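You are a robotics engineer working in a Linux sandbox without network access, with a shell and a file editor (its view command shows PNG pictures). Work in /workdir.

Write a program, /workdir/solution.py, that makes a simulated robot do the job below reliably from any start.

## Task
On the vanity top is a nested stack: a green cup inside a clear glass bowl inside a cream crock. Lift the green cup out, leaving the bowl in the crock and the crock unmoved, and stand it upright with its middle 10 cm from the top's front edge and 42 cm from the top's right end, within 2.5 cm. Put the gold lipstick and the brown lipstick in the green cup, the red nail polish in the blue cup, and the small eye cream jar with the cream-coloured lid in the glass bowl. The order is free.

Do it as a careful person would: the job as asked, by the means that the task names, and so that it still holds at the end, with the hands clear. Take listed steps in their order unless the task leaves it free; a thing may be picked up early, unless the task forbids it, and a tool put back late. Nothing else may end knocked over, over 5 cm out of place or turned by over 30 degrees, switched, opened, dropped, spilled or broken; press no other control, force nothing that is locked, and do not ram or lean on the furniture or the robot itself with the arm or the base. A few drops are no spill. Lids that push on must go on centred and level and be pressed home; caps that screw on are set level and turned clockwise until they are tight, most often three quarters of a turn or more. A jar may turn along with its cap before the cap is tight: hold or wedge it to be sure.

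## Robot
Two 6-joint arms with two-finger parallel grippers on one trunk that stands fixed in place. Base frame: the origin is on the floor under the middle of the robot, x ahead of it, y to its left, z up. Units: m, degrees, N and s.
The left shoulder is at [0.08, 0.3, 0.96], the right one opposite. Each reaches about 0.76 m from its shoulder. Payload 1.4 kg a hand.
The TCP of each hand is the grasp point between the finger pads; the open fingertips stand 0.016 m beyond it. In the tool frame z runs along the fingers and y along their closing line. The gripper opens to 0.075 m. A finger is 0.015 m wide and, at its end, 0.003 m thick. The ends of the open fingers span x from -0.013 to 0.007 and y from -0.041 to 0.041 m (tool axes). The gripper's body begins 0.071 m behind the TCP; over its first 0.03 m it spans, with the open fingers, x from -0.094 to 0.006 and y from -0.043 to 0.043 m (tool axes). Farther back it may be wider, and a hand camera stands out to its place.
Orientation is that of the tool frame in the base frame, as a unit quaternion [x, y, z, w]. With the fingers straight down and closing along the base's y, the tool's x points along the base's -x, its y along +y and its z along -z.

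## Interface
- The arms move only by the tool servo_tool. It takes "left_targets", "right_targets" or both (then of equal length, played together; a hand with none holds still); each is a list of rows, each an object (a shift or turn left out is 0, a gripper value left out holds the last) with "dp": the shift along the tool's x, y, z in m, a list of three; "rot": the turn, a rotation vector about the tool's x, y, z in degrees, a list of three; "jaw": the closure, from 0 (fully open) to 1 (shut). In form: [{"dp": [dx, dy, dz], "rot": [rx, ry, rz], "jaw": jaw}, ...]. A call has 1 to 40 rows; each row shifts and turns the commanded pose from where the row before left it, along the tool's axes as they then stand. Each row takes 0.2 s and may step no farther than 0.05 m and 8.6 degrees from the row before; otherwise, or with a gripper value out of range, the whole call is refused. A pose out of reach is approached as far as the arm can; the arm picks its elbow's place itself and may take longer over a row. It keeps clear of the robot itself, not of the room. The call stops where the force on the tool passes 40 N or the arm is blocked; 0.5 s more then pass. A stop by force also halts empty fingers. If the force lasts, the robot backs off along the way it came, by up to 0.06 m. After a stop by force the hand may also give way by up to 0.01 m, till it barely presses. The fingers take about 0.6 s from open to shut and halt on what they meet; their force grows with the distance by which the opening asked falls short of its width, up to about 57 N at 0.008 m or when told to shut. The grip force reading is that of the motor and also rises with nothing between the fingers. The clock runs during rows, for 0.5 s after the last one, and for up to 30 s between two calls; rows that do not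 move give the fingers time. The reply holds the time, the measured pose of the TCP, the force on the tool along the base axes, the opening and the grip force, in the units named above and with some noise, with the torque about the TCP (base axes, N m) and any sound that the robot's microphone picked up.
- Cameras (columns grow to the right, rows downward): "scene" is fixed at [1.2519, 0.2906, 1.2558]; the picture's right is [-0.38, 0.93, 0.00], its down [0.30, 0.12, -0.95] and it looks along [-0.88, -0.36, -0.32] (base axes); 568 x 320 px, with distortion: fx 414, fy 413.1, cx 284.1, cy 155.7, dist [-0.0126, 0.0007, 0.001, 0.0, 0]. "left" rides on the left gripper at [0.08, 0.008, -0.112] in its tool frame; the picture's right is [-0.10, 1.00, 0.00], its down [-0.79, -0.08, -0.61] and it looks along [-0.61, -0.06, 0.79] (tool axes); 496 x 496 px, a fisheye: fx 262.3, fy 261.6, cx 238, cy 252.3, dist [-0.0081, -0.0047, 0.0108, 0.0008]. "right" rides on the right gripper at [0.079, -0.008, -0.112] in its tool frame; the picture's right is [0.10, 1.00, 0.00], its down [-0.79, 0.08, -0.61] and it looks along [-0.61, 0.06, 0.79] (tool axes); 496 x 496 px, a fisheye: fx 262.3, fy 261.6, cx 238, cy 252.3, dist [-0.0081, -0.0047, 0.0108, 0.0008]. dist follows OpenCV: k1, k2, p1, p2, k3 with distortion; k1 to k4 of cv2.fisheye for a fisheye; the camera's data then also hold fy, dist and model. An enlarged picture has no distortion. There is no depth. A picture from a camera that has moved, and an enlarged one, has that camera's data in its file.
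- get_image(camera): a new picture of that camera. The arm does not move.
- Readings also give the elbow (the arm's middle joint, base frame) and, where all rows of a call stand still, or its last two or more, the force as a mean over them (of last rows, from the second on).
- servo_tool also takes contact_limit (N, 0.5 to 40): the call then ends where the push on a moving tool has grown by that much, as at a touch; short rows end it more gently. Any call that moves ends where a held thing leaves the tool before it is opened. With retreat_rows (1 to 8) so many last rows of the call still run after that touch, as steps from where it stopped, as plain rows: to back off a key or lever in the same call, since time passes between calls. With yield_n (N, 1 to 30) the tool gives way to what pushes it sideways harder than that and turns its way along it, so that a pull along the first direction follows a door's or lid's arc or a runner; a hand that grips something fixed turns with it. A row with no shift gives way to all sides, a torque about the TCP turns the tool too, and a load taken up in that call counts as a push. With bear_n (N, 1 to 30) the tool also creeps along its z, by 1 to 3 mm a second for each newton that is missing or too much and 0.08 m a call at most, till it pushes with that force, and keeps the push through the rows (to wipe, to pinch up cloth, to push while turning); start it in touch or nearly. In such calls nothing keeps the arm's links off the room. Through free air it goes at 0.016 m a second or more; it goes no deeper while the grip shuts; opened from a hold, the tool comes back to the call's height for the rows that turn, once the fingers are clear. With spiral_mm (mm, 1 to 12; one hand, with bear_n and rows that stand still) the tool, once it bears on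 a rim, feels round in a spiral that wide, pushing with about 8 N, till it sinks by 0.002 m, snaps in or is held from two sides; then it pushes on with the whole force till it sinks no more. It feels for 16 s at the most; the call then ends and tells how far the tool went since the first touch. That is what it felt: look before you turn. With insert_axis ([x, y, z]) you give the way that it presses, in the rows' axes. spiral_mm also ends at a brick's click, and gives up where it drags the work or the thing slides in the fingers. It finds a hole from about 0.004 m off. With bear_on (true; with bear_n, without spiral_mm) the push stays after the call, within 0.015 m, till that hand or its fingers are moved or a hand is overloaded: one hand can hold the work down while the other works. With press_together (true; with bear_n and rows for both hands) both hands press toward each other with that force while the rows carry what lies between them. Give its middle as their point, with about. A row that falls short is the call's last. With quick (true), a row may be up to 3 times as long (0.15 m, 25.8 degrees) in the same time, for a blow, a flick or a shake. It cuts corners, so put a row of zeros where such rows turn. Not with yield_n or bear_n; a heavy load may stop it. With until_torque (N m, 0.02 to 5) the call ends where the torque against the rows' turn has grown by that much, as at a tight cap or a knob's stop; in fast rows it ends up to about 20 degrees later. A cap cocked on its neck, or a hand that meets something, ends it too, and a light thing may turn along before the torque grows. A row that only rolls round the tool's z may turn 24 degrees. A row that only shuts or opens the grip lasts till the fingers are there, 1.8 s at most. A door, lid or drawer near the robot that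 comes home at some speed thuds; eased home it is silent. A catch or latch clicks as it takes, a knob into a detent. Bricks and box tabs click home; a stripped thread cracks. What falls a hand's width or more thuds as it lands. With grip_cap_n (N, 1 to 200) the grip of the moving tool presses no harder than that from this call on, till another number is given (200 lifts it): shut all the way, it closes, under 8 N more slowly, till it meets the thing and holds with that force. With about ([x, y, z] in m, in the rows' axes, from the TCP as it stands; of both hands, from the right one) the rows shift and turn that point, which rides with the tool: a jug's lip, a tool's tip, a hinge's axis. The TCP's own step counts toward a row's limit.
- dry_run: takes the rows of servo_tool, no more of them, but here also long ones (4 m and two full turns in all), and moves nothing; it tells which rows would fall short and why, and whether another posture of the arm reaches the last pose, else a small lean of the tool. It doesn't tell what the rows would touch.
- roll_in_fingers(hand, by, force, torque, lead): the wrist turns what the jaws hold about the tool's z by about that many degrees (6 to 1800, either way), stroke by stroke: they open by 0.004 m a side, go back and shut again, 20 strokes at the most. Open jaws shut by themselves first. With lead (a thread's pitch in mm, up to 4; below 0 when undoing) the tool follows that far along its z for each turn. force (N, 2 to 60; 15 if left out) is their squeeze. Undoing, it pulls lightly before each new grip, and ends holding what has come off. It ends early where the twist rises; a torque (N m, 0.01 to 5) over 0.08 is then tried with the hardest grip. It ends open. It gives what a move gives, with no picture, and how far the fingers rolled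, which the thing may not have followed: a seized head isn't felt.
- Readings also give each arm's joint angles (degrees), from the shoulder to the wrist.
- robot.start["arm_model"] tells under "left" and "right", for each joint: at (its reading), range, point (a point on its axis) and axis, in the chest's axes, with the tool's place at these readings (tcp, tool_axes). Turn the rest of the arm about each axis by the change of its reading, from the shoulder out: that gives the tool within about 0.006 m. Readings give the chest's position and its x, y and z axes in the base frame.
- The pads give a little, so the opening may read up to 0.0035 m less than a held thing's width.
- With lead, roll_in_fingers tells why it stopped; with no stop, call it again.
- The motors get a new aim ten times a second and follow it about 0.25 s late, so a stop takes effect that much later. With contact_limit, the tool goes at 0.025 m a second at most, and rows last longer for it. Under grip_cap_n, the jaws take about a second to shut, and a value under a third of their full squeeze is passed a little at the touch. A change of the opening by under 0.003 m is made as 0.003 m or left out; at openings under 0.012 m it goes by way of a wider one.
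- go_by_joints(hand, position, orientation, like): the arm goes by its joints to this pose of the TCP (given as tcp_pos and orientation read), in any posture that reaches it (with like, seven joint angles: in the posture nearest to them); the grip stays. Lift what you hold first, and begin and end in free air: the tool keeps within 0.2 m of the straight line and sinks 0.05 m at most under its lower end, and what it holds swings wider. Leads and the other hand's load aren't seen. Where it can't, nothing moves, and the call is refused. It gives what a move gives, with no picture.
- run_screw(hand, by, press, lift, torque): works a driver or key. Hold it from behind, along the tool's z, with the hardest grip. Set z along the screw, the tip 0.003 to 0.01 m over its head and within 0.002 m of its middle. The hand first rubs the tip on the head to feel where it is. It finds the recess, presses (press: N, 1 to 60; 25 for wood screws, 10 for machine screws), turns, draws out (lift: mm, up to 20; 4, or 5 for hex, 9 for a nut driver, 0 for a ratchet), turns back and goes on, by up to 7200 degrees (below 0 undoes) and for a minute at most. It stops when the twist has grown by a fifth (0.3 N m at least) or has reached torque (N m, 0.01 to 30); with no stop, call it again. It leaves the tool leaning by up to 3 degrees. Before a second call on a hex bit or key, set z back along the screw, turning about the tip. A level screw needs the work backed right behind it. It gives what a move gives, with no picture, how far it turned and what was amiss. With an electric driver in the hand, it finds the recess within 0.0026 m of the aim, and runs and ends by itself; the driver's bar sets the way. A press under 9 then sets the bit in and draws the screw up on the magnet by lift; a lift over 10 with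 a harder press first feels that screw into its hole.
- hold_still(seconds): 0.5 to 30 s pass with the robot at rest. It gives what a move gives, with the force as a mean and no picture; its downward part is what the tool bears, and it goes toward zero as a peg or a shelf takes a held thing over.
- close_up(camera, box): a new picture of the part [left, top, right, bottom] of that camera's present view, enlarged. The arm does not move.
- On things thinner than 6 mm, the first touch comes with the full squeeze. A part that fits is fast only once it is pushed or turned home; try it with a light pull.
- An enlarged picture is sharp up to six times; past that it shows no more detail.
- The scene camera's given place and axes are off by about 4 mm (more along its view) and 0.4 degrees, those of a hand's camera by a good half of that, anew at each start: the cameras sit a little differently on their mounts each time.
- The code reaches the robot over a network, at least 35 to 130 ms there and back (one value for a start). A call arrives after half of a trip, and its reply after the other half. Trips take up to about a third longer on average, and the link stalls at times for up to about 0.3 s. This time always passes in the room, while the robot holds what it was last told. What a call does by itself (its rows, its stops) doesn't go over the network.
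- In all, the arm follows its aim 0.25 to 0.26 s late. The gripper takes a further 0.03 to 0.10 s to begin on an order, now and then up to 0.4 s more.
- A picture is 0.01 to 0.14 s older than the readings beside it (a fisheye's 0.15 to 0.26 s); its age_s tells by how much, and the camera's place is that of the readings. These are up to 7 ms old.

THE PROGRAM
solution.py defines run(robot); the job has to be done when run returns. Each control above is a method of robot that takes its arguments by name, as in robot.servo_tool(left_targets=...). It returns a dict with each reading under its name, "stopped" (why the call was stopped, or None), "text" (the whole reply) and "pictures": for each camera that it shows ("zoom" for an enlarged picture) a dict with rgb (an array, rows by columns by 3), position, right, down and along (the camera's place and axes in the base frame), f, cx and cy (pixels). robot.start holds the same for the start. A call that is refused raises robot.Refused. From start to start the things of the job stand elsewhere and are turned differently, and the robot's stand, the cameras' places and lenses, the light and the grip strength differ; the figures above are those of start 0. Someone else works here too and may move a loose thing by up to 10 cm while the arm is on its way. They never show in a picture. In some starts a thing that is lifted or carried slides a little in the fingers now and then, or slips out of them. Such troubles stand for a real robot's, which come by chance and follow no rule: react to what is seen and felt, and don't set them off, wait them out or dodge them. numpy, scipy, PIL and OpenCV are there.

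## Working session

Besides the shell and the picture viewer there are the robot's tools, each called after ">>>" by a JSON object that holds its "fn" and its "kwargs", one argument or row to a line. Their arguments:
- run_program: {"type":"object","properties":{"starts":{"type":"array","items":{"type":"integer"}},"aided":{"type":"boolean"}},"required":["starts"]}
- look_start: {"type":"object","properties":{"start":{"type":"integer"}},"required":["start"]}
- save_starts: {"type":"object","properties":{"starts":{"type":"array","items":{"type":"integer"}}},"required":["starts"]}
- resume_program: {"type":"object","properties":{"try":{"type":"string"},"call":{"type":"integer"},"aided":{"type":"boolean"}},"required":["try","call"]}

Start 0 reads:
time: 0.0
left_tcp_pos: [0.3978, 0.302, 0.8857]
left_orientation: [0.002, 1.0, 0.004, 0.002]
left_wrist_force: [0.3, -0.4, -0.6]
left_torque: [0.0, 0.02, 0.01]
left_width: 0.075
left_grasp_force: 0.1
left_joint angles: [-0.1, 26.6, 0.0, 93.2, 59.9, 90.4, -0.4]
left_elbow: [0.198, 0.3, 1.1961]
right_tcp_pos: [0.3974, -0.3022, 0.8844]
right_orientation: [0.0, 1.0, -0.003, 0.001]
right_wrist_force: [0.3, -0.2, -0.7]
right_torque: [0.04, 0.0, -0.06]
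right_width: 0.075
right_grasp_force: 0.1
right_joint angles: [-0.2, 26.8, 0.0, 93.3, 59.8, 90.3, -0.2]
right_elbow: [0.1989, -0.2999, 1.196]
chest position: [-0.0002, 0.0001, 0.9601]
chest axes: [[1.0, 0.0, 0.0], [0.0, 1.0, 0.0], [0.0, 0.0, 1.0]]
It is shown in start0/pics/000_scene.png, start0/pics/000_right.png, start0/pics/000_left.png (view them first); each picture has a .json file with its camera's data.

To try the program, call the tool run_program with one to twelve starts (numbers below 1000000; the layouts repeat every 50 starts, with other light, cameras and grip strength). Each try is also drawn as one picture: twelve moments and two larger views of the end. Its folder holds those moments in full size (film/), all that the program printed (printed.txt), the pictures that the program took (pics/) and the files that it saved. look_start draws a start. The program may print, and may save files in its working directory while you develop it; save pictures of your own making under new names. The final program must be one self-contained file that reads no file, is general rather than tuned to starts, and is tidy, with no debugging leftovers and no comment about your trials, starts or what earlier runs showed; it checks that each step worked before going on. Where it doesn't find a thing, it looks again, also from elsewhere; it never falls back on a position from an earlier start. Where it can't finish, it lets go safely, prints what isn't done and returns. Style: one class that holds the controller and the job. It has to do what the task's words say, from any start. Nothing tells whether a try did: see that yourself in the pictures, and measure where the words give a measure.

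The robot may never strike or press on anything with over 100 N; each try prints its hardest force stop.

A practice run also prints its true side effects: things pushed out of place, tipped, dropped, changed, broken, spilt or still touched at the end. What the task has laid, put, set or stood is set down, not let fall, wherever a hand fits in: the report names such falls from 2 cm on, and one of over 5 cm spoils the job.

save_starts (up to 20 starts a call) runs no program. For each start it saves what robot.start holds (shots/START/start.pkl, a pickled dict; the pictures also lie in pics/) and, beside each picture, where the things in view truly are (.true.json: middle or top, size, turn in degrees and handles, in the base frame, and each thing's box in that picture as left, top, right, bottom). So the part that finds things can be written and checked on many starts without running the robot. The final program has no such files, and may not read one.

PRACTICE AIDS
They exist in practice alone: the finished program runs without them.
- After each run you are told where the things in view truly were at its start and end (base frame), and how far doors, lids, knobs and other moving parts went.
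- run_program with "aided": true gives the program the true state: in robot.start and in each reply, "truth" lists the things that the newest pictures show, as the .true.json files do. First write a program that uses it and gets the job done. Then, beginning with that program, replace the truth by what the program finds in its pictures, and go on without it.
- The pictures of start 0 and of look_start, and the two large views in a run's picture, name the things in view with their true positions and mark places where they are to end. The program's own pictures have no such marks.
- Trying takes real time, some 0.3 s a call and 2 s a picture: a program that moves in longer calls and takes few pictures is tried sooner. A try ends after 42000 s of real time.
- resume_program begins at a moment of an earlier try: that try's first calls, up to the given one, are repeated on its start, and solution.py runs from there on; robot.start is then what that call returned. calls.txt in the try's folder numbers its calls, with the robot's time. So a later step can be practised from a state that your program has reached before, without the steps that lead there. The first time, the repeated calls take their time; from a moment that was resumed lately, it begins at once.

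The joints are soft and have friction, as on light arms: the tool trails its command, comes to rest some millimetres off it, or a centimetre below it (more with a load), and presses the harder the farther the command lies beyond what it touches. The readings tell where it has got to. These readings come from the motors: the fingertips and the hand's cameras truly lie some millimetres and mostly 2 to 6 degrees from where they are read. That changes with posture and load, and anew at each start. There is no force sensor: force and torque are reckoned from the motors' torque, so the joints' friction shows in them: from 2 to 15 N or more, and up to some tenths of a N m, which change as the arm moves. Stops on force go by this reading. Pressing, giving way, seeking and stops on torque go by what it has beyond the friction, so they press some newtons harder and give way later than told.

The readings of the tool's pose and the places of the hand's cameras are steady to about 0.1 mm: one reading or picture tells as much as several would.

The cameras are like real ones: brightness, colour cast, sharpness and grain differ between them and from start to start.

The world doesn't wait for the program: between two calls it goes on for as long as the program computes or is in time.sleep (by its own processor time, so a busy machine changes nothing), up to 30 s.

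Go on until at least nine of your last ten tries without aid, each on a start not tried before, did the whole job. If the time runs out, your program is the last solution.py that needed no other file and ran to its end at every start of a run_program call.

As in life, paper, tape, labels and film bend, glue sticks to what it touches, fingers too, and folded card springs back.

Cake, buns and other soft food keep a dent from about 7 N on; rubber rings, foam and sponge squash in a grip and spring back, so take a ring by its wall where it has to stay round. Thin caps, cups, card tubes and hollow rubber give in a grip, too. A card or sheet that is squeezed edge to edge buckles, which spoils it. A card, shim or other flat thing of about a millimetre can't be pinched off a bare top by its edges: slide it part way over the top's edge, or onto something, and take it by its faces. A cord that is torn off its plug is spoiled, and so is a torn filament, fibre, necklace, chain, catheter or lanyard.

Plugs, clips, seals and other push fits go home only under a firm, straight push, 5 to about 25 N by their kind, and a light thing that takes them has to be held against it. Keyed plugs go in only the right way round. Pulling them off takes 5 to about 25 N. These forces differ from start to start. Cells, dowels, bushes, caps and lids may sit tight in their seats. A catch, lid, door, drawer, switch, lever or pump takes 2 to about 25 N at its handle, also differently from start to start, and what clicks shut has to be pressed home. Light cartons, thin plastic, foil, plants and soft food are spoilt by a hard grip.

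```bash
cd /workdir; ls -laR . | head -50; cat start0/pics/*.json; nproc; python3 -c "import numpy, scipy, cv2, PIL; print(numpy.__version__, scipy.__version__, cv2.__version__, PIL.__version__)"; python3 --version
```

```text
.:
total 16
drwxr-xr-x  4 agent agent 4096 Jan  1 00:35 .
drwxr-xr-x 22 root  root  4096 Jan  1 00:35 ..
drwxr-xr-x  2 agent agent 4096 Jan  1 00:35 pics
drwxr-xr-x  3 agent agent 4096 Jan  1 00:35 start0

./pics:
total 8
drwxr-xr-x 2 agent agent 4096 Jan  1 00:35 .
drwxr-xr-x 4 agent agent 4096 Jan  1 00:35 ..

./start0:
total 12
drwxr-xr-x 3 agent agent 4096 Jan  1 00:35 .
drwxr-xr-x 4 agent agent 4096 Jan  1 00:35 ..
drwxr-xr-x 2 agent agent 4096 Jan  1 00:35 pics

./start0/pics:
total 948
drwxr-xr-x 2 agent agent   4096 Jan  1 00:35 .
drwxr-xr-x 3 agent agent   4096 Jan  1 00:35 ..
-rw-r--r-- 1 agent agent    275 Jan  1  1970 000_left.json
-rw-r--r-- 1 agent agent 357717 Jan  1  1970 000_left.png
-rw-r--r-- 1 agent agent    276 Jan  1  1970 000_right.json
-rw-r--r-- 1 agent agent 298538 Jan  1  1970 000_right.png
-rw-r--r-- 1 agent agent    270 Jan  1  1970 000_scene.json
-rw-r--r-- 1 agent agent 287423 Jan  1  1970 000_scene.png
{"position": [0.3176, 0.3097, 0.9975], "right": [0.1008, 0.9949, 0.0058], "down": [0.7842, -0.083, 0.6149], "along": [0.6123, -0.0574, -0.7885], "f": 262.3, "cx": 238.0, "cy": 252.3, "fy": 261.6, "dist": [-0.0081, -0.0047, 0.0108, 0.0008], "model": "fisheye", "age_s": 0.181}{"position": [0.3179, -0.3093, 0.9956], "right": [-0.0984, 0.9952, -0.006], "down": [0.7861, 0.0815, 0.6127], "along": [0.6103, 0.0555, -0.7903], "f": 262.3, "cx": 238.0, "cy": 252.3, "fy": 261.6, "dist": [-0.0081, -0.0047, 0.0108, 0.0008], "model": "fisheye", "age_s": 0.182}{"position": [1.2519, 0.2906, 1.2558], "right": [-0.376, 0.9266, 0.0], "down":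 [0.2956, 0.1199, -0.9478], "along": [-0.8782, -0.3564, -0.319], "f": 414.0, "cx": 284.1, "cy": 155.7, "fy": 413.1, "dist": [-0.0126, 0.0007, 0.001, 0.0, 0], "model": "radial", "age_s": 0.031}2
2.3.5 1.16.1 4.12.0 12.3.0
Python 3.13.15
```

View /workdir/start0/pics/000_scene.png

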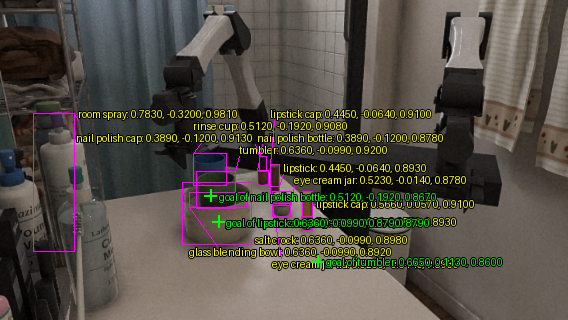

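View /workdir/start0/pics/000_right.png

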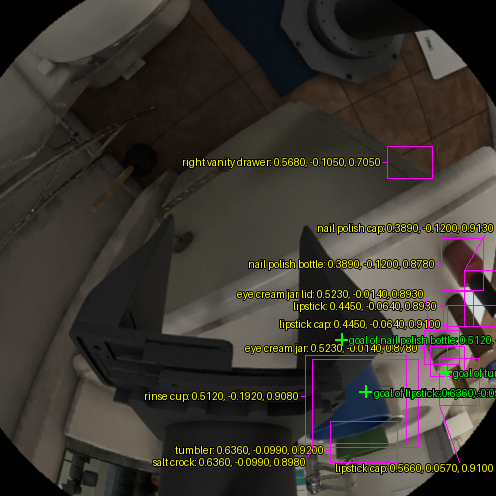

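View /workdir/start0/pics/000_left.png

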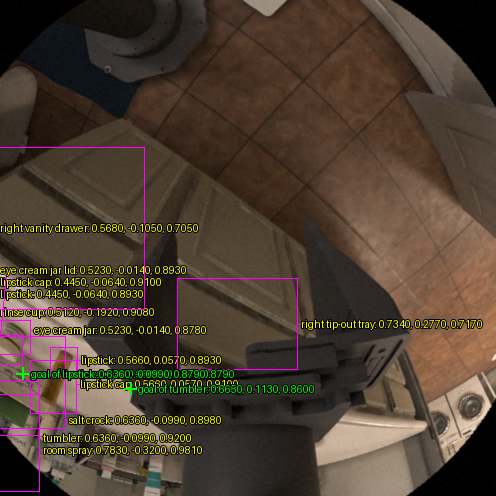

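>>> {"fn": "save_starts", "kwargs": {
  "starts": [0,1,2,3,4,5,6,7,8,9,10,11,12,13,14,15,16,17,18,19]
}}

```text
shots/0: start.pkl, pics/000_scene.true.json, pics/000_right.true.json, pics/000_left.true.json
shots/1: start.pkl, pics/000_scene.true.json, pics/000_right.true.json, pics/000_left.true.json
shots/2: start.pkl, pics/000_scene.true.json, pics/000_right.true.json, pics/000_left.true.json
shots/3: start.pkl, pics/000_scene.true.json, pics/000_right.true.json, pics/000_left.true.json
shots/4: start.pkl, pics/000_scene.true.json, pics/000_right.true.json, pics/000_left.true.json
shots/5: start.pkl, pics/000_scene.true.json, pics/000_right.true.json, pics/000_left.true.json
shots/6: start.pkl, pics/000_scene.true.json, pics/000_right.true.json, pics/000_left.true.json
shots/7: start.pkl, pics/000_scene.true.json, pics/000_right.true.json, pics/000_left.true.json
shots/8: start.pkl, pics/000_scene.true.json, pics/000_right.true.json, pics/000_left.true.json
shots/9: start.pkl, pics/000_scene.true.json, pics/000_right.true.json, pics/000_left.true.json
shots/10: start.pkl, pics/000_scene.true.json, pics/000_right.true.json, pics/000_left.true.json
shots/11: start.pkl, pics/000_scene.true.json, pics/000_right.true.json, pics/000_left.true.json
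shots/12: start.pkl, pics/000_scene.true.json, pics/000_right.true.json, pics/000_left.true.json
shots/13: start.pkl, pics/000_scene.true.json, pics/000_right.true.json, pics/000_left.true.json
shots/14: start.pkl, pics/000_scene.true.json, pics/000_right.true.json, pics/000_left.true.json
shots/15: start.pkl, pics/000_scene.true.json, pics/000_right.true.json, pics/000_left.true.json
shots/16: start.pkl, pics/000_scene.true.json, pics/000_right.true.json, pics/000_left.true.json
shots/17: start.pkl, pics/000_scene.true.json, pics/000_right.true.json, pics/000_left.true.json
shots/18: start.pkl, pics/000_scene.true.json, pics/000_right.true.json, pics/000_left.true.json
shots/19: start.pkl, pics/000_scene.true.json, pics/000_right.true.json, pics/000_left.true.json
```

>>> {"fn": "save_starts", "kwargs": {
  "starts": [20,21,22,23,24,25,26,27,28,29,30,31,32,33,34,35,36,37,38,39]
}}

```text
shots/20: start.pkl, pics/000_scene.true.json, pics/000_right.true.json, pics/000_left.true.json
shots/21: start.pkl, pics/000_scene.true.json, pics/000_right.true.json, pics/000_left.true.json
shots/22: start.pkl, pics/000_scene.true.json, pics/000_right.true.json, pics/000_left.true.json
shots/23: start.pkl, pics/000_scene.true.json, pics/000_right.true.json, pics/000_left.true.json
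shots/24: start.pkl, pics/000_scene.true.json, pics/000_right.true.json, pics/000_left.true.json
shots/25: start.pkl, pics/000_scene.true.json, pics/000_right.true.json, pics/000_left.true.json
shots/26: start.pkl, pics/000_scene.true.json, pics/000_right.true.json, pics/000_left.true.json
shots/27: start.pkl, pics/000_scene.true.json, pics/000_right.true.json, pics/000_left.true.json
shots/28: start.pkl, pics/000_scene.true.json, pics/000_right.true.json, pics/000_left.true.json
shots/29: start.pkl, pics/000_scene.true.json, pics/000_right.true.json, pics/000_left.true.json
shots/30: start.pkl, pics/000_scene.true.json, pics/000_right.true.json, pics/000_left.true.json
shots/31: start.pkl, pics/000_scene.true.json, pics/000_right.true.json, pics/000_left.true.json
shots/32: start.pkl, pics/000_scene.true.json, pics/000_right.true.json, pics/000_left.true.json
shots/33: start.pkl, pics/000_scene.true.json, pics/000_right.true.json, pics/000_left.true.json
shots/34: start.pkl, pics/000_scene.true.json, pics/000_right.true.json, pics/000_left.true.json
shots/35: start.pkl, pics/000_scene.true.json, pics/000_right.true.json, pics/000_left.true.json
shots/36: start.pkl, pics/000_scene.true.json, pics/000_right.true.json, pics/000_left.true.json
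shots/37: start.pkl, pics/000_scene.true.json, pics/000_right.true.json, pics/000_left.true.json
shots/38: start.pkl, pics/000_scene.true.json, pics/000_right.true.json, pics/000_left.true.json
shots/39: start.pkl, pics/000_scene.true.json, pics/000_right.true.json, pics/000_left.true.json
```

```bash
cd /workdir; ls shots/0 shots/0/pics; cat shots/0/pics/000_scene.true.json; echo; cat shots/0/pics/000_left.true.json; echo; python3 -c "
import pickle
d=pickle.load(open('shots/0/start.pkl','rb'))
for k,v in d.items():
    if k=='pictures':
        for c,p in v.items(): print(c,{a:(b.shape if a=='rgb' else b) for a,b in p.items()})
    else: print(k,v)
"
```

```text
shots/0:
pics
start.pkl

shots/0/pics:
000_left.json
000_left.png
000_left.true.json
000_right.json
000_right.png
000_right.true.json
000_scene.json
000_scene.png
000_scene.true.json
{"time_s": 0.0, "things": [{"name": "tumbler", "centre": [0.636, -0.099, 0.92], "size": [0.072, 0.068, 0.095], "yaw": -135.0, "tilt": 0, "foot_top_z": [0.872, 0.967], "box": [196, 171, 235, 208]}, {"name": "right vanity top", "top": [0.643, -0.064, 0.86], "size": [0.46, 0.36], "yaw": -135.0}, {"name": "eye cream jar", "centre": [0.523, -0.014, 0.878], "size": [0.036, 0.036, 0.037], "yaw": -135.0, "tilt": 0, "foot_top_z": [0.86, 0.897], "box": [272, 203, 290, 216]}, {"name": "glass blending bowl", "centre": [0.636, -0.099, 0.892], "size": [0.116, 0.116, 0.051], "yaw": -135.0, "tilt": 0, "foot_top_z": [0.867, 0.918], "box": [189, 192, 246, 207]}, {"name": "lipstick", "centre": [0.566, 0.057, 0.893], "size": [0.021, 0.021, 0.066], "yaw": -135.0, "tilt": 0, "foot_top_z": [0.86, 0.926], "box": [301, 216, 312, 230]}, {"name": "nail polish bottle", "centre": [0.389, -0.12, 0.878], "size": [0.027, 0.027, 0.036], "yaw": -135.0, "tilt": 0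, "foot_top_z": [0.86, 0.896], "box": [257, 170, 268, 185]}, {"name": "rinse cup", "centre": [0.512, -0.192, 0.908], "size": [0.072, 0.068, 0.095], "yaw": 76.0, "tilt": 0, "foot_top_z": [0.86, 0.955], "box": [193, 153, 226, 185]}, {"name": "lipstick", "centre": [0.445, -0.064, 0.893], "size": [0.021, 0.021, 0.066], "yaw": -135.0, "tilt": 0, "foot_top_z": [0.86, 0.926], "box": [270, 186, 279, 196]}, {"name": "nail polish cap", "centre": [0.389, -0.12, 0.913], "size": [0.017, 0.017, 0.034], "yaw": -135.0, "tilt": 0, "foot_top_z": [0.896, 0.93], "box": [259, 156, 266, 171]}, {"name": "lipstick cap", "centre": [0.445, -0.064, 0.91], "size": [0.021, 0.021, 0.047], "yaw": -135.0, "tilt": 0, "foot_top_z": [0.886, 0.933], "box": [270, 164, 279, 186]}, {"name": "lipstick cap", "centre": [0.566, 0.057, 0.91], "size": [0.021, 0.021, 0.047], "yaw": -135.0, "tilt": 0, "foot_top_z": [0.886, 0.933], "box": [302, 191, 312, 218]}, {"name": "salt crock", "centre": [0.636, -0.099, 0.898], "size": [0.128, 0.125, 0.075], "yaw": -135.0, "tilt": 0, "foot_top_z": [0.86, 0.935], "box": [182, 182, 251, 244]}, {"name": "eye cream jar lid", "centre": [0.523, -0.014, 0.893], "size": [0.038, 0.038, 0.014], "yaw": -135.0, "tilt": 0, "foot_top_z": [0.886, 0.9], "box": [272, 191, 291, 205]}, {"name": "right vanity drawer", "centre": [0.568, -0.105, 0.705], "handles": [[0.456, 0.007, 0.655]], "moves": "slides", "axis": [-0.71, 0.71, 0.0], "now": 0.0, "shut_open": [0.0, 0.328]}, {"name": "right tip-out tray", "centre": [0.734, 0.277, 0.717], "handles": [[0.73, 0.281, 0.783]], "moves": "turns", "axis": [-0.71, -0.71, 0.0], "pivot": [1.391, 0.943, 0.655], "now": -0.0, "shut_open": [0.0, 40.0]}, {"name": "room spray", "centre": [0.783, -0.32, 0.981], "size": [0.058, 0.058, 0.243], "yaw": -175.0, "tilt": 0, "foot_top_z":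 [0.86, 1.103], "box": [33, 113, 74, 251]}]}
{"time_s": 0.0, "things": [{"name": "tumbler", "centre": [0.636, -0.099, 0.92], "size": [0.072, 0.068, 0.095], "yaw": -135.0, "tilt": 0, "foot_top_z": [0.872, 0.967], "box": [-21, 381, 39, 435]}, {"name": "right vanity top", "top": [0.643, -0.064, 0.86], "size": [0.46, 0.36], "yaw": -135.0}, {"name": "eye cream jar", "centre": [0.523, -0.014, 0.878], "size": [0.036, 0.036, 0.037], "yaw": -135.0, "tilt": 0, "foot_top_z": [0.86, 0.897], "box": [-3, 320, 30, 354]}, {"name": "glass blending bowl", "centre": [0.636, -0.099, 0.892], "size": [0.116, 0.116, 0.051], "yaw": -135.0, "tilt": 0, "foot_top_z": [0.867, 0.918]}, {"name": "lipstick", "centre": [0.566, 0.057, 0.893], "size": [0.021, 0.021, 0.066], "yaw": -135.0, "tilt": 0, "foot_top_z": [0.86, 0.926], "box": [50, 347, 77, 376]}, {"name": "nail polish bottle", "centre": [0.389, -0.12, 0.878], "size": [0.027, 0.027, 0.036], "yaw": -135.0, "tilt": 0, "foot_top_z": [0.86, 0.896]}, {"name": "rinse cup", "centre": [0.512, -0.192, 0.908], "size": [0.072, 0.068, 0.095], "yaw": 76.0, "tilt": 0, "foot_top_z": [0.86, 0.955], "box": [-59, 306, -16, 380]}, {"name": "lipstick", "centre": [0.445, -0.064, 0.893], "size": [0.021, 0.021, 0.066], "yaw": -135.0, "tilt": 0, "foot_top_z": [0.86, 0.926], "box": [-49, 281, -25, 310]}, {"name": "nail polish cap", "centre": [0.389, -0.12, 0.913], "size": [0.017, 0.017, 0.034], "yaw": -135.0, "tilt": 0, "foot_top_z": [0.896, 0.93]}, {"name": "lipstick cap", "centre": [0.445, -0.064, 0.91], "size": [0.021, 0.021, 0.047], "yaw": -135.0, "tilt": 0, "foot_top_z": [0.886, 0.933], "box": [-60, 294, -33, 339]}, {"name": "lipstick cap", "centre": [0.566, 0.057, 0.91], "size": [0.021, 0.021, 0.047], "yaw": -135.0, "tilt": 0, "foot_top_z": [0.886, 0.933], "box": [30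, 360, 76, 413]}, {"name": "salt crock", "centre": [0.636, -0.099, 0.898], "size": [0.128, 0.125, 0.075], "yaw": -135.0, "tilt": 0, "foot_top_z": [0.86, 0.935], "box": [-30, 336, 65, 428]}, {"name": "eye cream jar lid", "centre": [0.523, -0.014, 0.893], "size": [0.038, 0.038, 0.014], "yaw": -135.0, "tilt": 0, "foot_top_z": [0.886, 0.9], "box": [-9, 334, 22, 364]}, {"name": "right vanity drawer", "centre": [0.568, -0.105, 0.705], "handles": [[0.456, 0.007, 0.655]], "moves": "slides", "axis": [-0.71, 0.71, 0.0], "now": 0.0, "shut_open": [0.0, 0.328], "box": [-39, 147, 144, 309]}, {"name": "right tip-out tray", "centre": [0.734, 0.277, 0.717], "handles": [[0.73, 0.281, 0.783]], "moves": "turns", "axis": [-0.71, -0.71, 0.0], "pivot": [1.391, 0.943, 0.655], "now": -0.0, "shut_open": [0.0, 40.0], "box": [177, 278, 297, 369]}, {"name": "room spray", "centre": [0.783, -0.32, 0.981], "size": [0.058, 0.058, 0.243], "yaw": -175.0, "tilt": 0, "foot_top_z": [0.86, 1.103], "box": [-40, 394, 39, 491]}]}
stopped None
text time: 0.0
left_tcp_pos: [0.3978, 0.302, 0.8857]
left_orientation: [0.002, 1.0, 0.004, 0.002]
left_wrist_force: [0.3, -0.4, -0.6]
left_torque: [0.0, 0.02, 0.01]
left_width: 0.075
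left_grasp_force: 0.1
left_joint angles: [-0.1, 26.6, 0.0, 93.2, 59.9, 90.4, -0.4]
left_elbow: [0.198, 0.3, 1.1961]
right_tcp_pos: [0.3974, -0.3022, 0.8844]
right_orientation: [0.0, 1.0, -0.003, 0.001]
right_wrist_force: [0.3, -0.2, -0.7]
right_torque: [0.04, 0.0, -0.06]
right_width: 0.075
right_grasp_force: 0.1
right_joint angles: [-0.2, 26.8, 0.0, 93.3, 59.8, 90.3, -0.2]
right_elbow: [0.1989, -0.2999, 1.196]
chest position: [-0.0002, 0.0001, 0.9601]
chest axes: [[1.0, 0.0, 0.0], [0.0, 1.0, 0.0], [0.0, 0.0, 1.0]]
time 0.0
left_tcp_pos [0.3978, 0.302, 0.8857]
left_orientation [0.002, 1.0, 0.004, 0.002]
left_wrist_force [0.3, -0.4, -0.6]
left_torque [0.0, 0.02, 0.01]
left_width 0.075
left_grasp_force 0.1
left_joint angles [-0.1, 26.6, 0.0, 93.2, 59.9, 90.4, -0.4]
left_elbow [0.198, 0.3, 1.1961]
right_tcp_pos [0.3974, -0.3022, 0.8844]
right_orientation [0.0, 1.0, -0.003, 0.001]
right_wrist_force [0.3, -0.2, -0.7]
right_torque [0.04, 0.0, -0.06]
right_width 0.075
right_grasp_force 0.1
right_joint angles [-0.2, 26.8, 0.0, 93.3, 59.8, 90.3, -0.2]
right_elbow [0.1989, -0.2999, 1.196]
chest position [-0.0002, 0.0001, 0.9601]
chest axes [[1.0, 0.0, 0.0], [0.0, 1.0, 0.0], [0.0, 0.0, 1.0]]
scene {'position': array([1.2519, 0.2906, 1.2558]), 'right': array([-0.376 ,  0.9266,  0.    ]), 'down': array([ 0.2956,  0.1199, -0.9478]), 'along': array([-0.8782, -0.3564, -0.319 ]), 'f': 414.0, 'cx': 284.1, 'cy': 155.7, 'fy': 413.1, 'dist': array([-0.0126,  0.0007,  0.001 ,  0.    ,  0.    ]), 'model': 'radial', 'age_s': 0.031, 'rgb': (320, 568, 3)}
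right {'position': array([ 0.3179, -0.3093,  0.9956]), 'right': array([-0.0984,  0.9952, -0.006 ]), 'down': array([0.7861, 0.0815, 0.6127]), 'along': array([ 0.6103,  0.0555, -0.7903]), 'f': 262.3, 'cx': 238.0, 'cy': 252.3, 'fy': 261.6, 'dist': array([-0.0081, -0.0047,  0.0108,  0.0008]), 'model': 'fisheye', 'age_s': 0.182, 'rgb': (496, 496, 3)}
left {'position': array([0.3176, 0.3097, 0.9975]), 'right': array([0.1008, 0.9949, 0.0058]), 'down': array([ 0.7842, -0.083 ,  0.6149]), 'along': array([ 0.6123, -0.0574, -0.7885]), 'f': 262.3, 'cx': 238.0, 'cy': 252.3, 'fy': 261.6, 'dist': array([-0.0081, -0.0047,  0.0108,  0.0008]), 'model': 'fisheye', 'age_s': 0.181, 'rgb': (496, 496, 3)}
arm_model {'left': {'at': [-0.13, 26.63, 0.0, 93.22, 59.91, 90.37, -0.35], 'range': [[-148.0, 173.0], [-88.0, 118.0], [0.0, 0.0], [2.0, 175.0], [-88.0, 88.0], [2.0, 178.0], [-118.0, 118.0]], 'point': [[0.06, 0.3, -0.0409], [0.08, 0.3, 0.0], [0.08, 0.3, 0.0], [0.1983, 0.3003, 0.236], [0.4407, 0.3009, 0.1661], [0.4805, 0.301, 0.0923], [0.4411, 0.3011, 0.0568]], 'axis': [[0.0, 0.0, -1.0], [-0.0023, 1.0, 0.0], [0.0, 0.0, 0.0], [-0.0023, 1.0, 0.0], [-0.0023, 1.0, 0.0], [1.0, 0.0023, 0.0042], [-0.0042, -0.0065, 1.0]], 'slides': [False, False, False, False, False, False, False], 'tcp': [0.3977, 0.3021, -0.0744], 'tool_axes': [[-1.0, 0.0039, -0.0041], [0.0038, 1.0, 0.0065], [0.0042, 0.0065, -1.0]]}, 'right': {'at': [-0.19, 26.81, 0.0, 93.29, 59.82, 90.29, -0.22], 'range': [[-148.0, 173.0], [-88.0, 118.0], [0.0, 0.0], [2.0, 175.0], [-88.0, 88.0], [2.0, 178.0], [-118.0, 118.0]], 'point': [[0.06, -0.3, -0.0409], [0.08, -0.3, 0.0], [0.08, -0.3, 0.0], [0.1991, -0.3004, 0.2356], [0.4411, -0.3012, 0.1647], [0.4807, -0.3014, 0.0907], [0.4413, -0.3014, 0.0554]], 'axis': [[0.0, 0.0, 1.0], [0.0033, 1.0, 0.0], [0.0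, 0.0, 0.0], [0.0033, 1.0, 0.0], [0.0033, 1.0, 0.0], [-1.0, 0.0033, -0.0013], [0.0013, -0.005, -1.0]], 'slides': [False, False, False, False, False, False, False], 'tcp': [0.3974, -0.3021, -0.0757], 'tool_axes': [[-1.0, -0.0005, -0.0013], [-0.0005, 1.0, -0.005], [0.0013, -0.005, -1.0]]}}
```

>>> {"fn": "save_starts", "kwargs": {
  "starts": [40,41,42,43,44,45,46,47,48,49]
}}

```text
shots/40: start.pkl, pics/000_scene.true.json, pics/000_right.true.json, pics/000_left.true.json
shots/41: start.pkl, pics/000_scene.true.json, pics/000_right.true.json, pics/000_left.true.json
shots/42: start.pkl, pics/000_scene.true.json, pics/000_right.true.json, pics/000_left.true.json
shots/43: start.pkl, pics/000_scene.true.json, pics/000_right.true.json, pics/000_left.true.json
shots/44: start.pkl, pics/000_scene.true.json, pics/000_right.true.json, pics/000_left.true.json
shots/45: start.pkl, pics/000_scene.true.json, pics/000_right.true.json, pics/000_left.true.json
shots/46: start.pkl, pics/000_scene.true.json, pics/000_right.true.json, pics/000_left.true.json
shots/47: start.pkl, pics/000_scene.true.json, pics/000_right.true.json, pics/000_left.true.json
shots/48: start.pkl, pics/000_scene.true.json, pics/000_right.true.json, pics/000_left.true.json
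shots/49: start.pkl, pics/000_scene.true.json, pics/000_right.true.json, pics/000_left.true.json
```

```bash
cd /workdir; mkdir -p dev view; cat > dev/mont.py <<'E'
import pickle,sys,numpy as np,cv2
from PIL import Image
def load(s): return pickle.load(open(f'/workdir/shots/{s}/start.pkl','rb'))
def grid(ims,n):
    h=max(i.shape[0] for i in ims);w=max(i.shape[1] for i in ims)
    rows=(len(ims)+n-1)//n
    G=np.zeros((rows*h,n*w,3),np.uint8)
    for k,i in enumerate(ims): G[k//n*h:k//n*h+i.shape[0],k%n*w:k%n*w+i.shape[1]]=i
    return G
if __name__=='__main__':
    for b in range(0,24,12):
        ims=[]
        for s in range(b,b+12):
            im=load(s)['pictures']['scene']['rgb'].copy()
            cv2.putText(im,str(s),(5,20),0,0.7,(255,255,0),2); ims.append(im)
        Image.fromarray(grid(ims,3)).save(f'/workdir/view/scene{b}.png')
E
python3 dev/mont.py
python3 - <<'E'
import json,glob
for s in range(40):
    T={}
    for c in ['scene','left','right']:
        for t in json.load(open(f'/workdir/shots/{s}/pics/000_{c}.true.json'))['things']:
            T[(t['name'],tuple(t.get('centre',t.get('top'))))]=t
    out=[]
    for (n,c),t in sorted(T.items()):
        if n in('lipstick cap','nail polish cap','eye cream jar lid','glass blending bowl','tumbler','right vanity drawer','right tip-out tray'):continue
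        out.append(f"{n[:9]}({c[0]:.2f},{c[1]:.2f})"+(f" yaw{t['yaw']} z{c[2]} {t['size']}" if 'top' in t else ''))
    print(s,' '.join(out))
E
```

```text
0 eye cream(0.52,-0.01) lipstick(0.45,-0.06) lipstick(0.57,0.06) nail poli(0.39,-0.12) right van(0.64,-0.06) yaw-135.0 z0.86 [0.46, 0.36] rinse cup(0.51,-0.19) room spra(0.78,-0.32) salt croc(0.64,-0.10)
1 eye cream(0.56,0.02) lipstick(0.48,-0.03) lipstick(0.60,0.09) nail poli(0.42,-0.09) right van(0.68,-0.03) yaw-135.0 z0.86 [0.46, 0.36] rinse cup(0.52,-0.18) room spra(0.82,-0.28) salt croc(0.67,-0.06)
2 eye cream(0.49,-0.05) lipstick(0.41,-0.10) lipstick(0.53,0.02) nail poli(0.35,-0.16) right van(0.61,-0.10) yaw-135.0 z0.86 [0.46, 0.36] rinse cup(0.47,-0.23) salt croc(0.60,-0.13)
3 eye cream(0.52,-0.01) lipstick(0.45,-0.06) lipstick(0.57,0.06) nail poli(0.39,-0.12) right van(0.64,-0.06) yaw-135.0 z0.86 [0.46, 0.36] rinse cup(0.49,-0.18) room spra(0.78,-0.32) salt croc(0.64,-0.10)
4 eye cream(0.52,-0.01) lipstick(0.45,-0.06) lipstick(0.57,0.06) nail poli(0.39,-0.12) right van(0.64,-0.06) yaw-135.0 z0.86 [0.46, 0.36] rinse cup(0.47,-0.19) room spra(0.78,-0.32) salt croc(0.64,-0.10)
5 eye cream(0.49,-0.05) lipstick(0.41,-0.10) lipstick(0.53,0.02) nail poli(0.35,-0.16) right van(0.61,-0.10) yaw-135.0 z0.86 [0.46, 0.36] rinse cup(0.45,-0.24) salt croc(0.60,-0.13)
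6 eye cream(0.49,-0.05) lipstick(0.41,-0.10) lipstick(0.53,0.02) nail poli(0.35,-0.16) right van(0.61,-0.10) yaw-135.0 z0.86 [0.46, 0.36] rinse cup(0.47,-0.22) salt croc(0.60,-0.13)
7 eye cream(0.52,-0.01) lipstick(0.45,-0.06) lipstick(0.57,0.06) nail poli(0.39,-0.12) right van(0.64,-0.06) yaw-135.0 z0.86 [0.46, 0.36] rinse cup(0.52,-0.19) room spra(0.78,-0.32) salt croc(0.64,-0.10)
8 eye cream(0.52,-0.01) lipstick(0.45,-0.06) lipstick(0.57,0.06) nail poli(0.39,-0.12) right van(0.64,-0.06) yaw-135.0 z0.86 [0.46, 0.36] rinse cup(0.46,-0.20) room spra(0.78,-0.32) salt croc(0.64,-0.10)
9 eye cream(0.52,-0.01) lipstick(0.45,-0.06) lipstick(0.57,0.06) nail poli(0.39,-0.12) right van(0.64,-0.06) yaw-135.0 z0.86 [0.46, 0.36] rinse cup(0.47,-0.19) room spra(0.78,-0.32) salt croc(0.64,-0.10)
10 eye cream(0.59,0.06) lipstick(0.52,0.01) lipstick(0.64,0.13) nail poli(0.46,-0.05) right van(0.71,0.01) yaw-135.0 z0.86 [0.46, 0.36] rinse cup(0.57,-0.14) salt croc(0.71,-0.03)
11 eye cream(0.52,-0.01) lipstick(0.45,-0.06) lipstick(0.57,0.06) nail poli(0.39,-0.12) right van(0.64,-0.06) yaw-135.0 z0.86 [0.46, 0.36] rinse cup(0.47,-0.20) salt croc(0.64,-0.10)
12 eye cream(0.52,-0.01) lipstick(0.45,-0.06) lipstick(0.57,0.06) nail poli(0.39,-0.12) right van(0.64,-0.06) yaw-135.0 z0.86 [0.46, 0.36] rinse cup(0.48,-0.22) salt croc(0.64,-0.10)
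13 eye cream(0.56,0.02) lipstick(0.48,-0.03) lipstick(0.60,0.09) nail poli(0.42,-0.09) right van(0.68,-0.03) yaw-135.0 z0.86 [0.46, 0.36] rinse cup(0.52,-0.17) room spra(0.82,-0.28) salt croc(0.67,-0.06)
14 eye cream(0.52,-0.01) lipstick(0.45,-0.06) lipstick(0.57,0.06) nail poli(0.39,-0.12) right van(0.64,-0.06) yaw-135.0 z0.86 [0.46, 0.36] rinse cup(0.48,-0.21) salt croc(0.64,-0.10)
15 eye cream(0.52,-0.01) lipstick(0.45,-0.06) lipstick(0.57,0.06) nail poli(0.39,-0.12) right van(0.64,-0.06) yaw-135.0 z0.86 [0.46, 0.36] rinse cup(0.50,-0.19) room spra(0.78,-0.32) salt croc(0.64,-0.10)
16 eye cream(0.56,0.02) lipstick(0.48,-0.03) lipstick(0.60,0.09) nail poli(0.42,-0.09) right van(0.68,-0.03) yaw-135.0 z0.86 [0.46, 0.36] rinse cup(0.52,-0.19) room spra(0.82,-0.28) salt croc(0.67,-0.06)
17 detangler(0.79,-0.29) eye cream(0.49,-0.05) lipstick(0.41,-0.10) lipstick(0.53,0.02) nail poli(0.35,-0.16) right van(0.61,-0.10) yaw-135.0 z0.86 [0.46, 0.36] rinse cup(0.44,-0.25) room spra(0.75,-0.35) salt croc(0.60,-0.13)
18 eye cream(0.59,0.06) lipstick(0.52,0.01) lipstick(0.64,0.13) nail poli(0.46,-0.05) right van(0.71,0.01) yaw-135.0 z0.86 [0.46, 0.36] rinse cup(0.57,-0.13) salt croc(0.71,-0.03)
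19 eye cream(0.49,-0.05) lipstick(0.41,-0.10) lipstick(0.53,0.02) nail poli(0.35,-0.16) right van(0.61,-0.10) yaw-135.0 z0.86 [0.46, 0.36] rinse cup(0.45,-0.20) room spra(0.75,-0.35) salt croc(0.60,-0.13)
20 eye cream(0.49,-0.05) lipstick(0.41,-0.10) lipstick(0.53,0.02) nail poli(0.35,-0.16) right van(0.61,-0.10) yaw-135.0 z0.86 [0.46, 0.36] rinse cup(0.45,-0.24) salt croc(0.60,-0.13)
21 eye cream(0.52,-0.01) lipstick(0.45,-0.06) lipstick(0.57,0.06) nail poli(0.39,-0.12) right van(0.64,-0.06) yaw-135.0 z0.86 [0.46, 0.36] rinse cup(0.48,-0.21) salt croc(0.64,-0.10)
22 eye cream(0.52,-0.01) lipstick(0.45,-0.06) lipstick(0.57,0.06) nail poli(0.39,-0.12) right van(0.64,-0.06) yaw-135.0 z0.86 [0.46, 0.36] rinse cup(0.50,-0.19) room spra(0.78,-0.32) salt croc(0.64,-0.10)
23 eye cream(0.56,0.02) lipstick(0.48,-0.03) lipstick(0.60,0.09) nail poli(0.42,-0.09) right van(0.68,-0.03) yaw-135.0 z0.86 [0.46, 0.36] rinse cup(0.51,-0.15) room spra(0.82,-0.28) salt croc(0.67,-0.06)
24 detangler(0.82,-0.26) eye cream(0.52,-0.01) lipstick(0.45,-0.06) lipstick(0.57,0.06) nail poli(0.39,-0.12) right van(0.64,-0.06) yaw-135.0 z0.86 [0.46, 0.36] rinse cup(0.51,-0.19) room spra(0.78,-0.32) salt croc(0.64,-0.10)
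25 detangler(0.79,-0.29) eye cream(0.49,-0.05) lipstick(0.41,-0.10) lipstick(0.53,0.02) nail poli(0.35,-0.16) right van(0.61,-0.10) yaw-135.0 z0.86 [0.46, 0.36] rinse cup(0.44,-0.25) room spra(0.75,-0.35) salt croc(0.60,-0.13)
26 eye cream(0.52,-0.01) lipstick(0.45,-0.06) lipstick(0.57,0.06) nail poli(0.39,-0.12) right van(0.64,-0.06) yaw-135.0 z0.86 [0.46, 0.36] rinse cup(0.48,-0.17) room spra(0.78,-0.32) salt croc(0.64,-0.10)
27 eye cream(0.49,0.02) lipstick(0.41,-0.03) lipstick(0.53,0.09) nail poli(0.35,-0.09) right van(0.61,-0.03) yaw-135.0 z0.86 [0.46, 0.36] rinse cup(0.44,-0.18) room spra(0.75,-0.28) salt croc(0.60,-0.06)
28 eye cream(0.52,-0.01) lipstick(0.45,-0.06) lipstick(0.57,0.06) nail poli(0.39,-0.12) right van(0.64,-0.06) yaw-135.0 z0.86 [0.46, 0.36] rinse cup(0.49,-0.17) room spra(0.78,-0.32) salt croc(0.64,-0.10)
29 eye cream(0.49,0.02) lipstick(0.41,-0.03) lipstick(0.53,0.09) nail poli(0.35,-0.09) right van(0.61,-0.03) yaw-135.0 z0.86 [0.46, 0.36] rinse cup(0.44,-0.16) room spra(0.75,-0.28) salt croc(0.60,-0.06)
30 detangler(0.79,-0.29) eye cream(0.49,-0.05) lipstick(0.41,-0.10) lipstick(0.53,0.02) nail poli(0.35,-0.16) right van(0.61,-0.10) yaw-135.0 z0.86 [0.46, 0.36] rinse cup(0.43,-0.24) room spra(0.75,-0.35) salt croc(0.60,-0.13)
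31 eye cream(0.52,-0.01) lipstick(0.45,-0.06) lipstick(0.57,0.06) nail poli(0.39,-0.12) right van(0.64,-0.06) yaw-135.0 z0.86 [0.46, 0.36] rinse cup(0.51,-0.20) room spra(0.78,-0.32) salt croc(0.64,-0.10)
32 eye cream(0.49,0.02) lipstick(0.41,-0.03) lipstick(0.53,0.09) nail poli(0.35,-0.09) right van(0.61,-0.03) yaw-135.0 z0.86 [0.46, 0.36] rinse cup(0.44,-0.17) room spra(0.75,-0.28) salt croc(0.60,-0.06)
33 eye cream(0.52,-0.01) lipstick(0.45,-0.06) lipstick(0.57,0.06) nail poli(0.39,-0.12) right van(0.64,-0.06) yaw-135.0 z0.86 [0.46, 0.36] rinse cup(0.47,-0.19) room spra(0.78,-0.32) salt croc(0.64,-0.10)
34 eye cream(0.56,0.02) lipstick(0.48,-0.03) lipstick(0.60,0.09) nail poli(0.42,-0.09) right van(0.68,-0.03) yaw-135.0 z0.86 [0.46, 0.36] rinse cup(0.52,-0.18) room spra(0.82,-0.28) salt croc(0.67,-0.06)
35 eye cream(0.49,0.02) lipstick(0.41,-0.03) lipstick(0.53,0.09) nail poli(0.35,-0.09) right van(0.61,-0.03) yaw-135.0 z0.86 [0.46, 0.36] rinse cup(0.44,-0.17) room spra(0.75,-0.28) salt croc(0.60,-0.06)
36 eye cream(0.49,0.02) lipstick(0.41,-0.03) lipstick(0.53,0.09) nail poli(0.35,-0.09) right van(0.61,-0.03) yaw-135.0 z0.86 [0.46, 0.36] rinse cup(0.45,-0.15) room spra(0.75,-0.28) salt croc(0.60,-0.06)
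37 eye cream(0.52,-0.01) lipstick(0.45,-0.06) lipstick(0.57,0.06) nail poli(0.39,-0.12) right van(0.64,-0.06) yaw-135.0 z0.86 [0.46, 0.36] rinse cup(0.50,-0.19) room spra(0.78,-0.32) salt croc(0.64,-0.10)
38 eye cream(0.52,-0.01) lipstick(0.45,-0.06) lipstick(0.57,0.06) nail poli(0.39,-0.12) right van(0.64,-0.06) yaw-135.0 z0.86 [0.46, 0.36] rinse cup(0.51,-0.19) room spra(0.78,-0.32) salt croc(0.64,-0.10)
39 eye cream(0.52,-0.01) lipstick(0.45,-0.06) lipstick(0.57,0.06) nail poli(0.39,-0.12) right van(0.64,-0.06) yaw-135.0 z0.86 [0.46, 0.36] rinse cup(0.48,-0.22) salt croc(0.64,-0.10)
```

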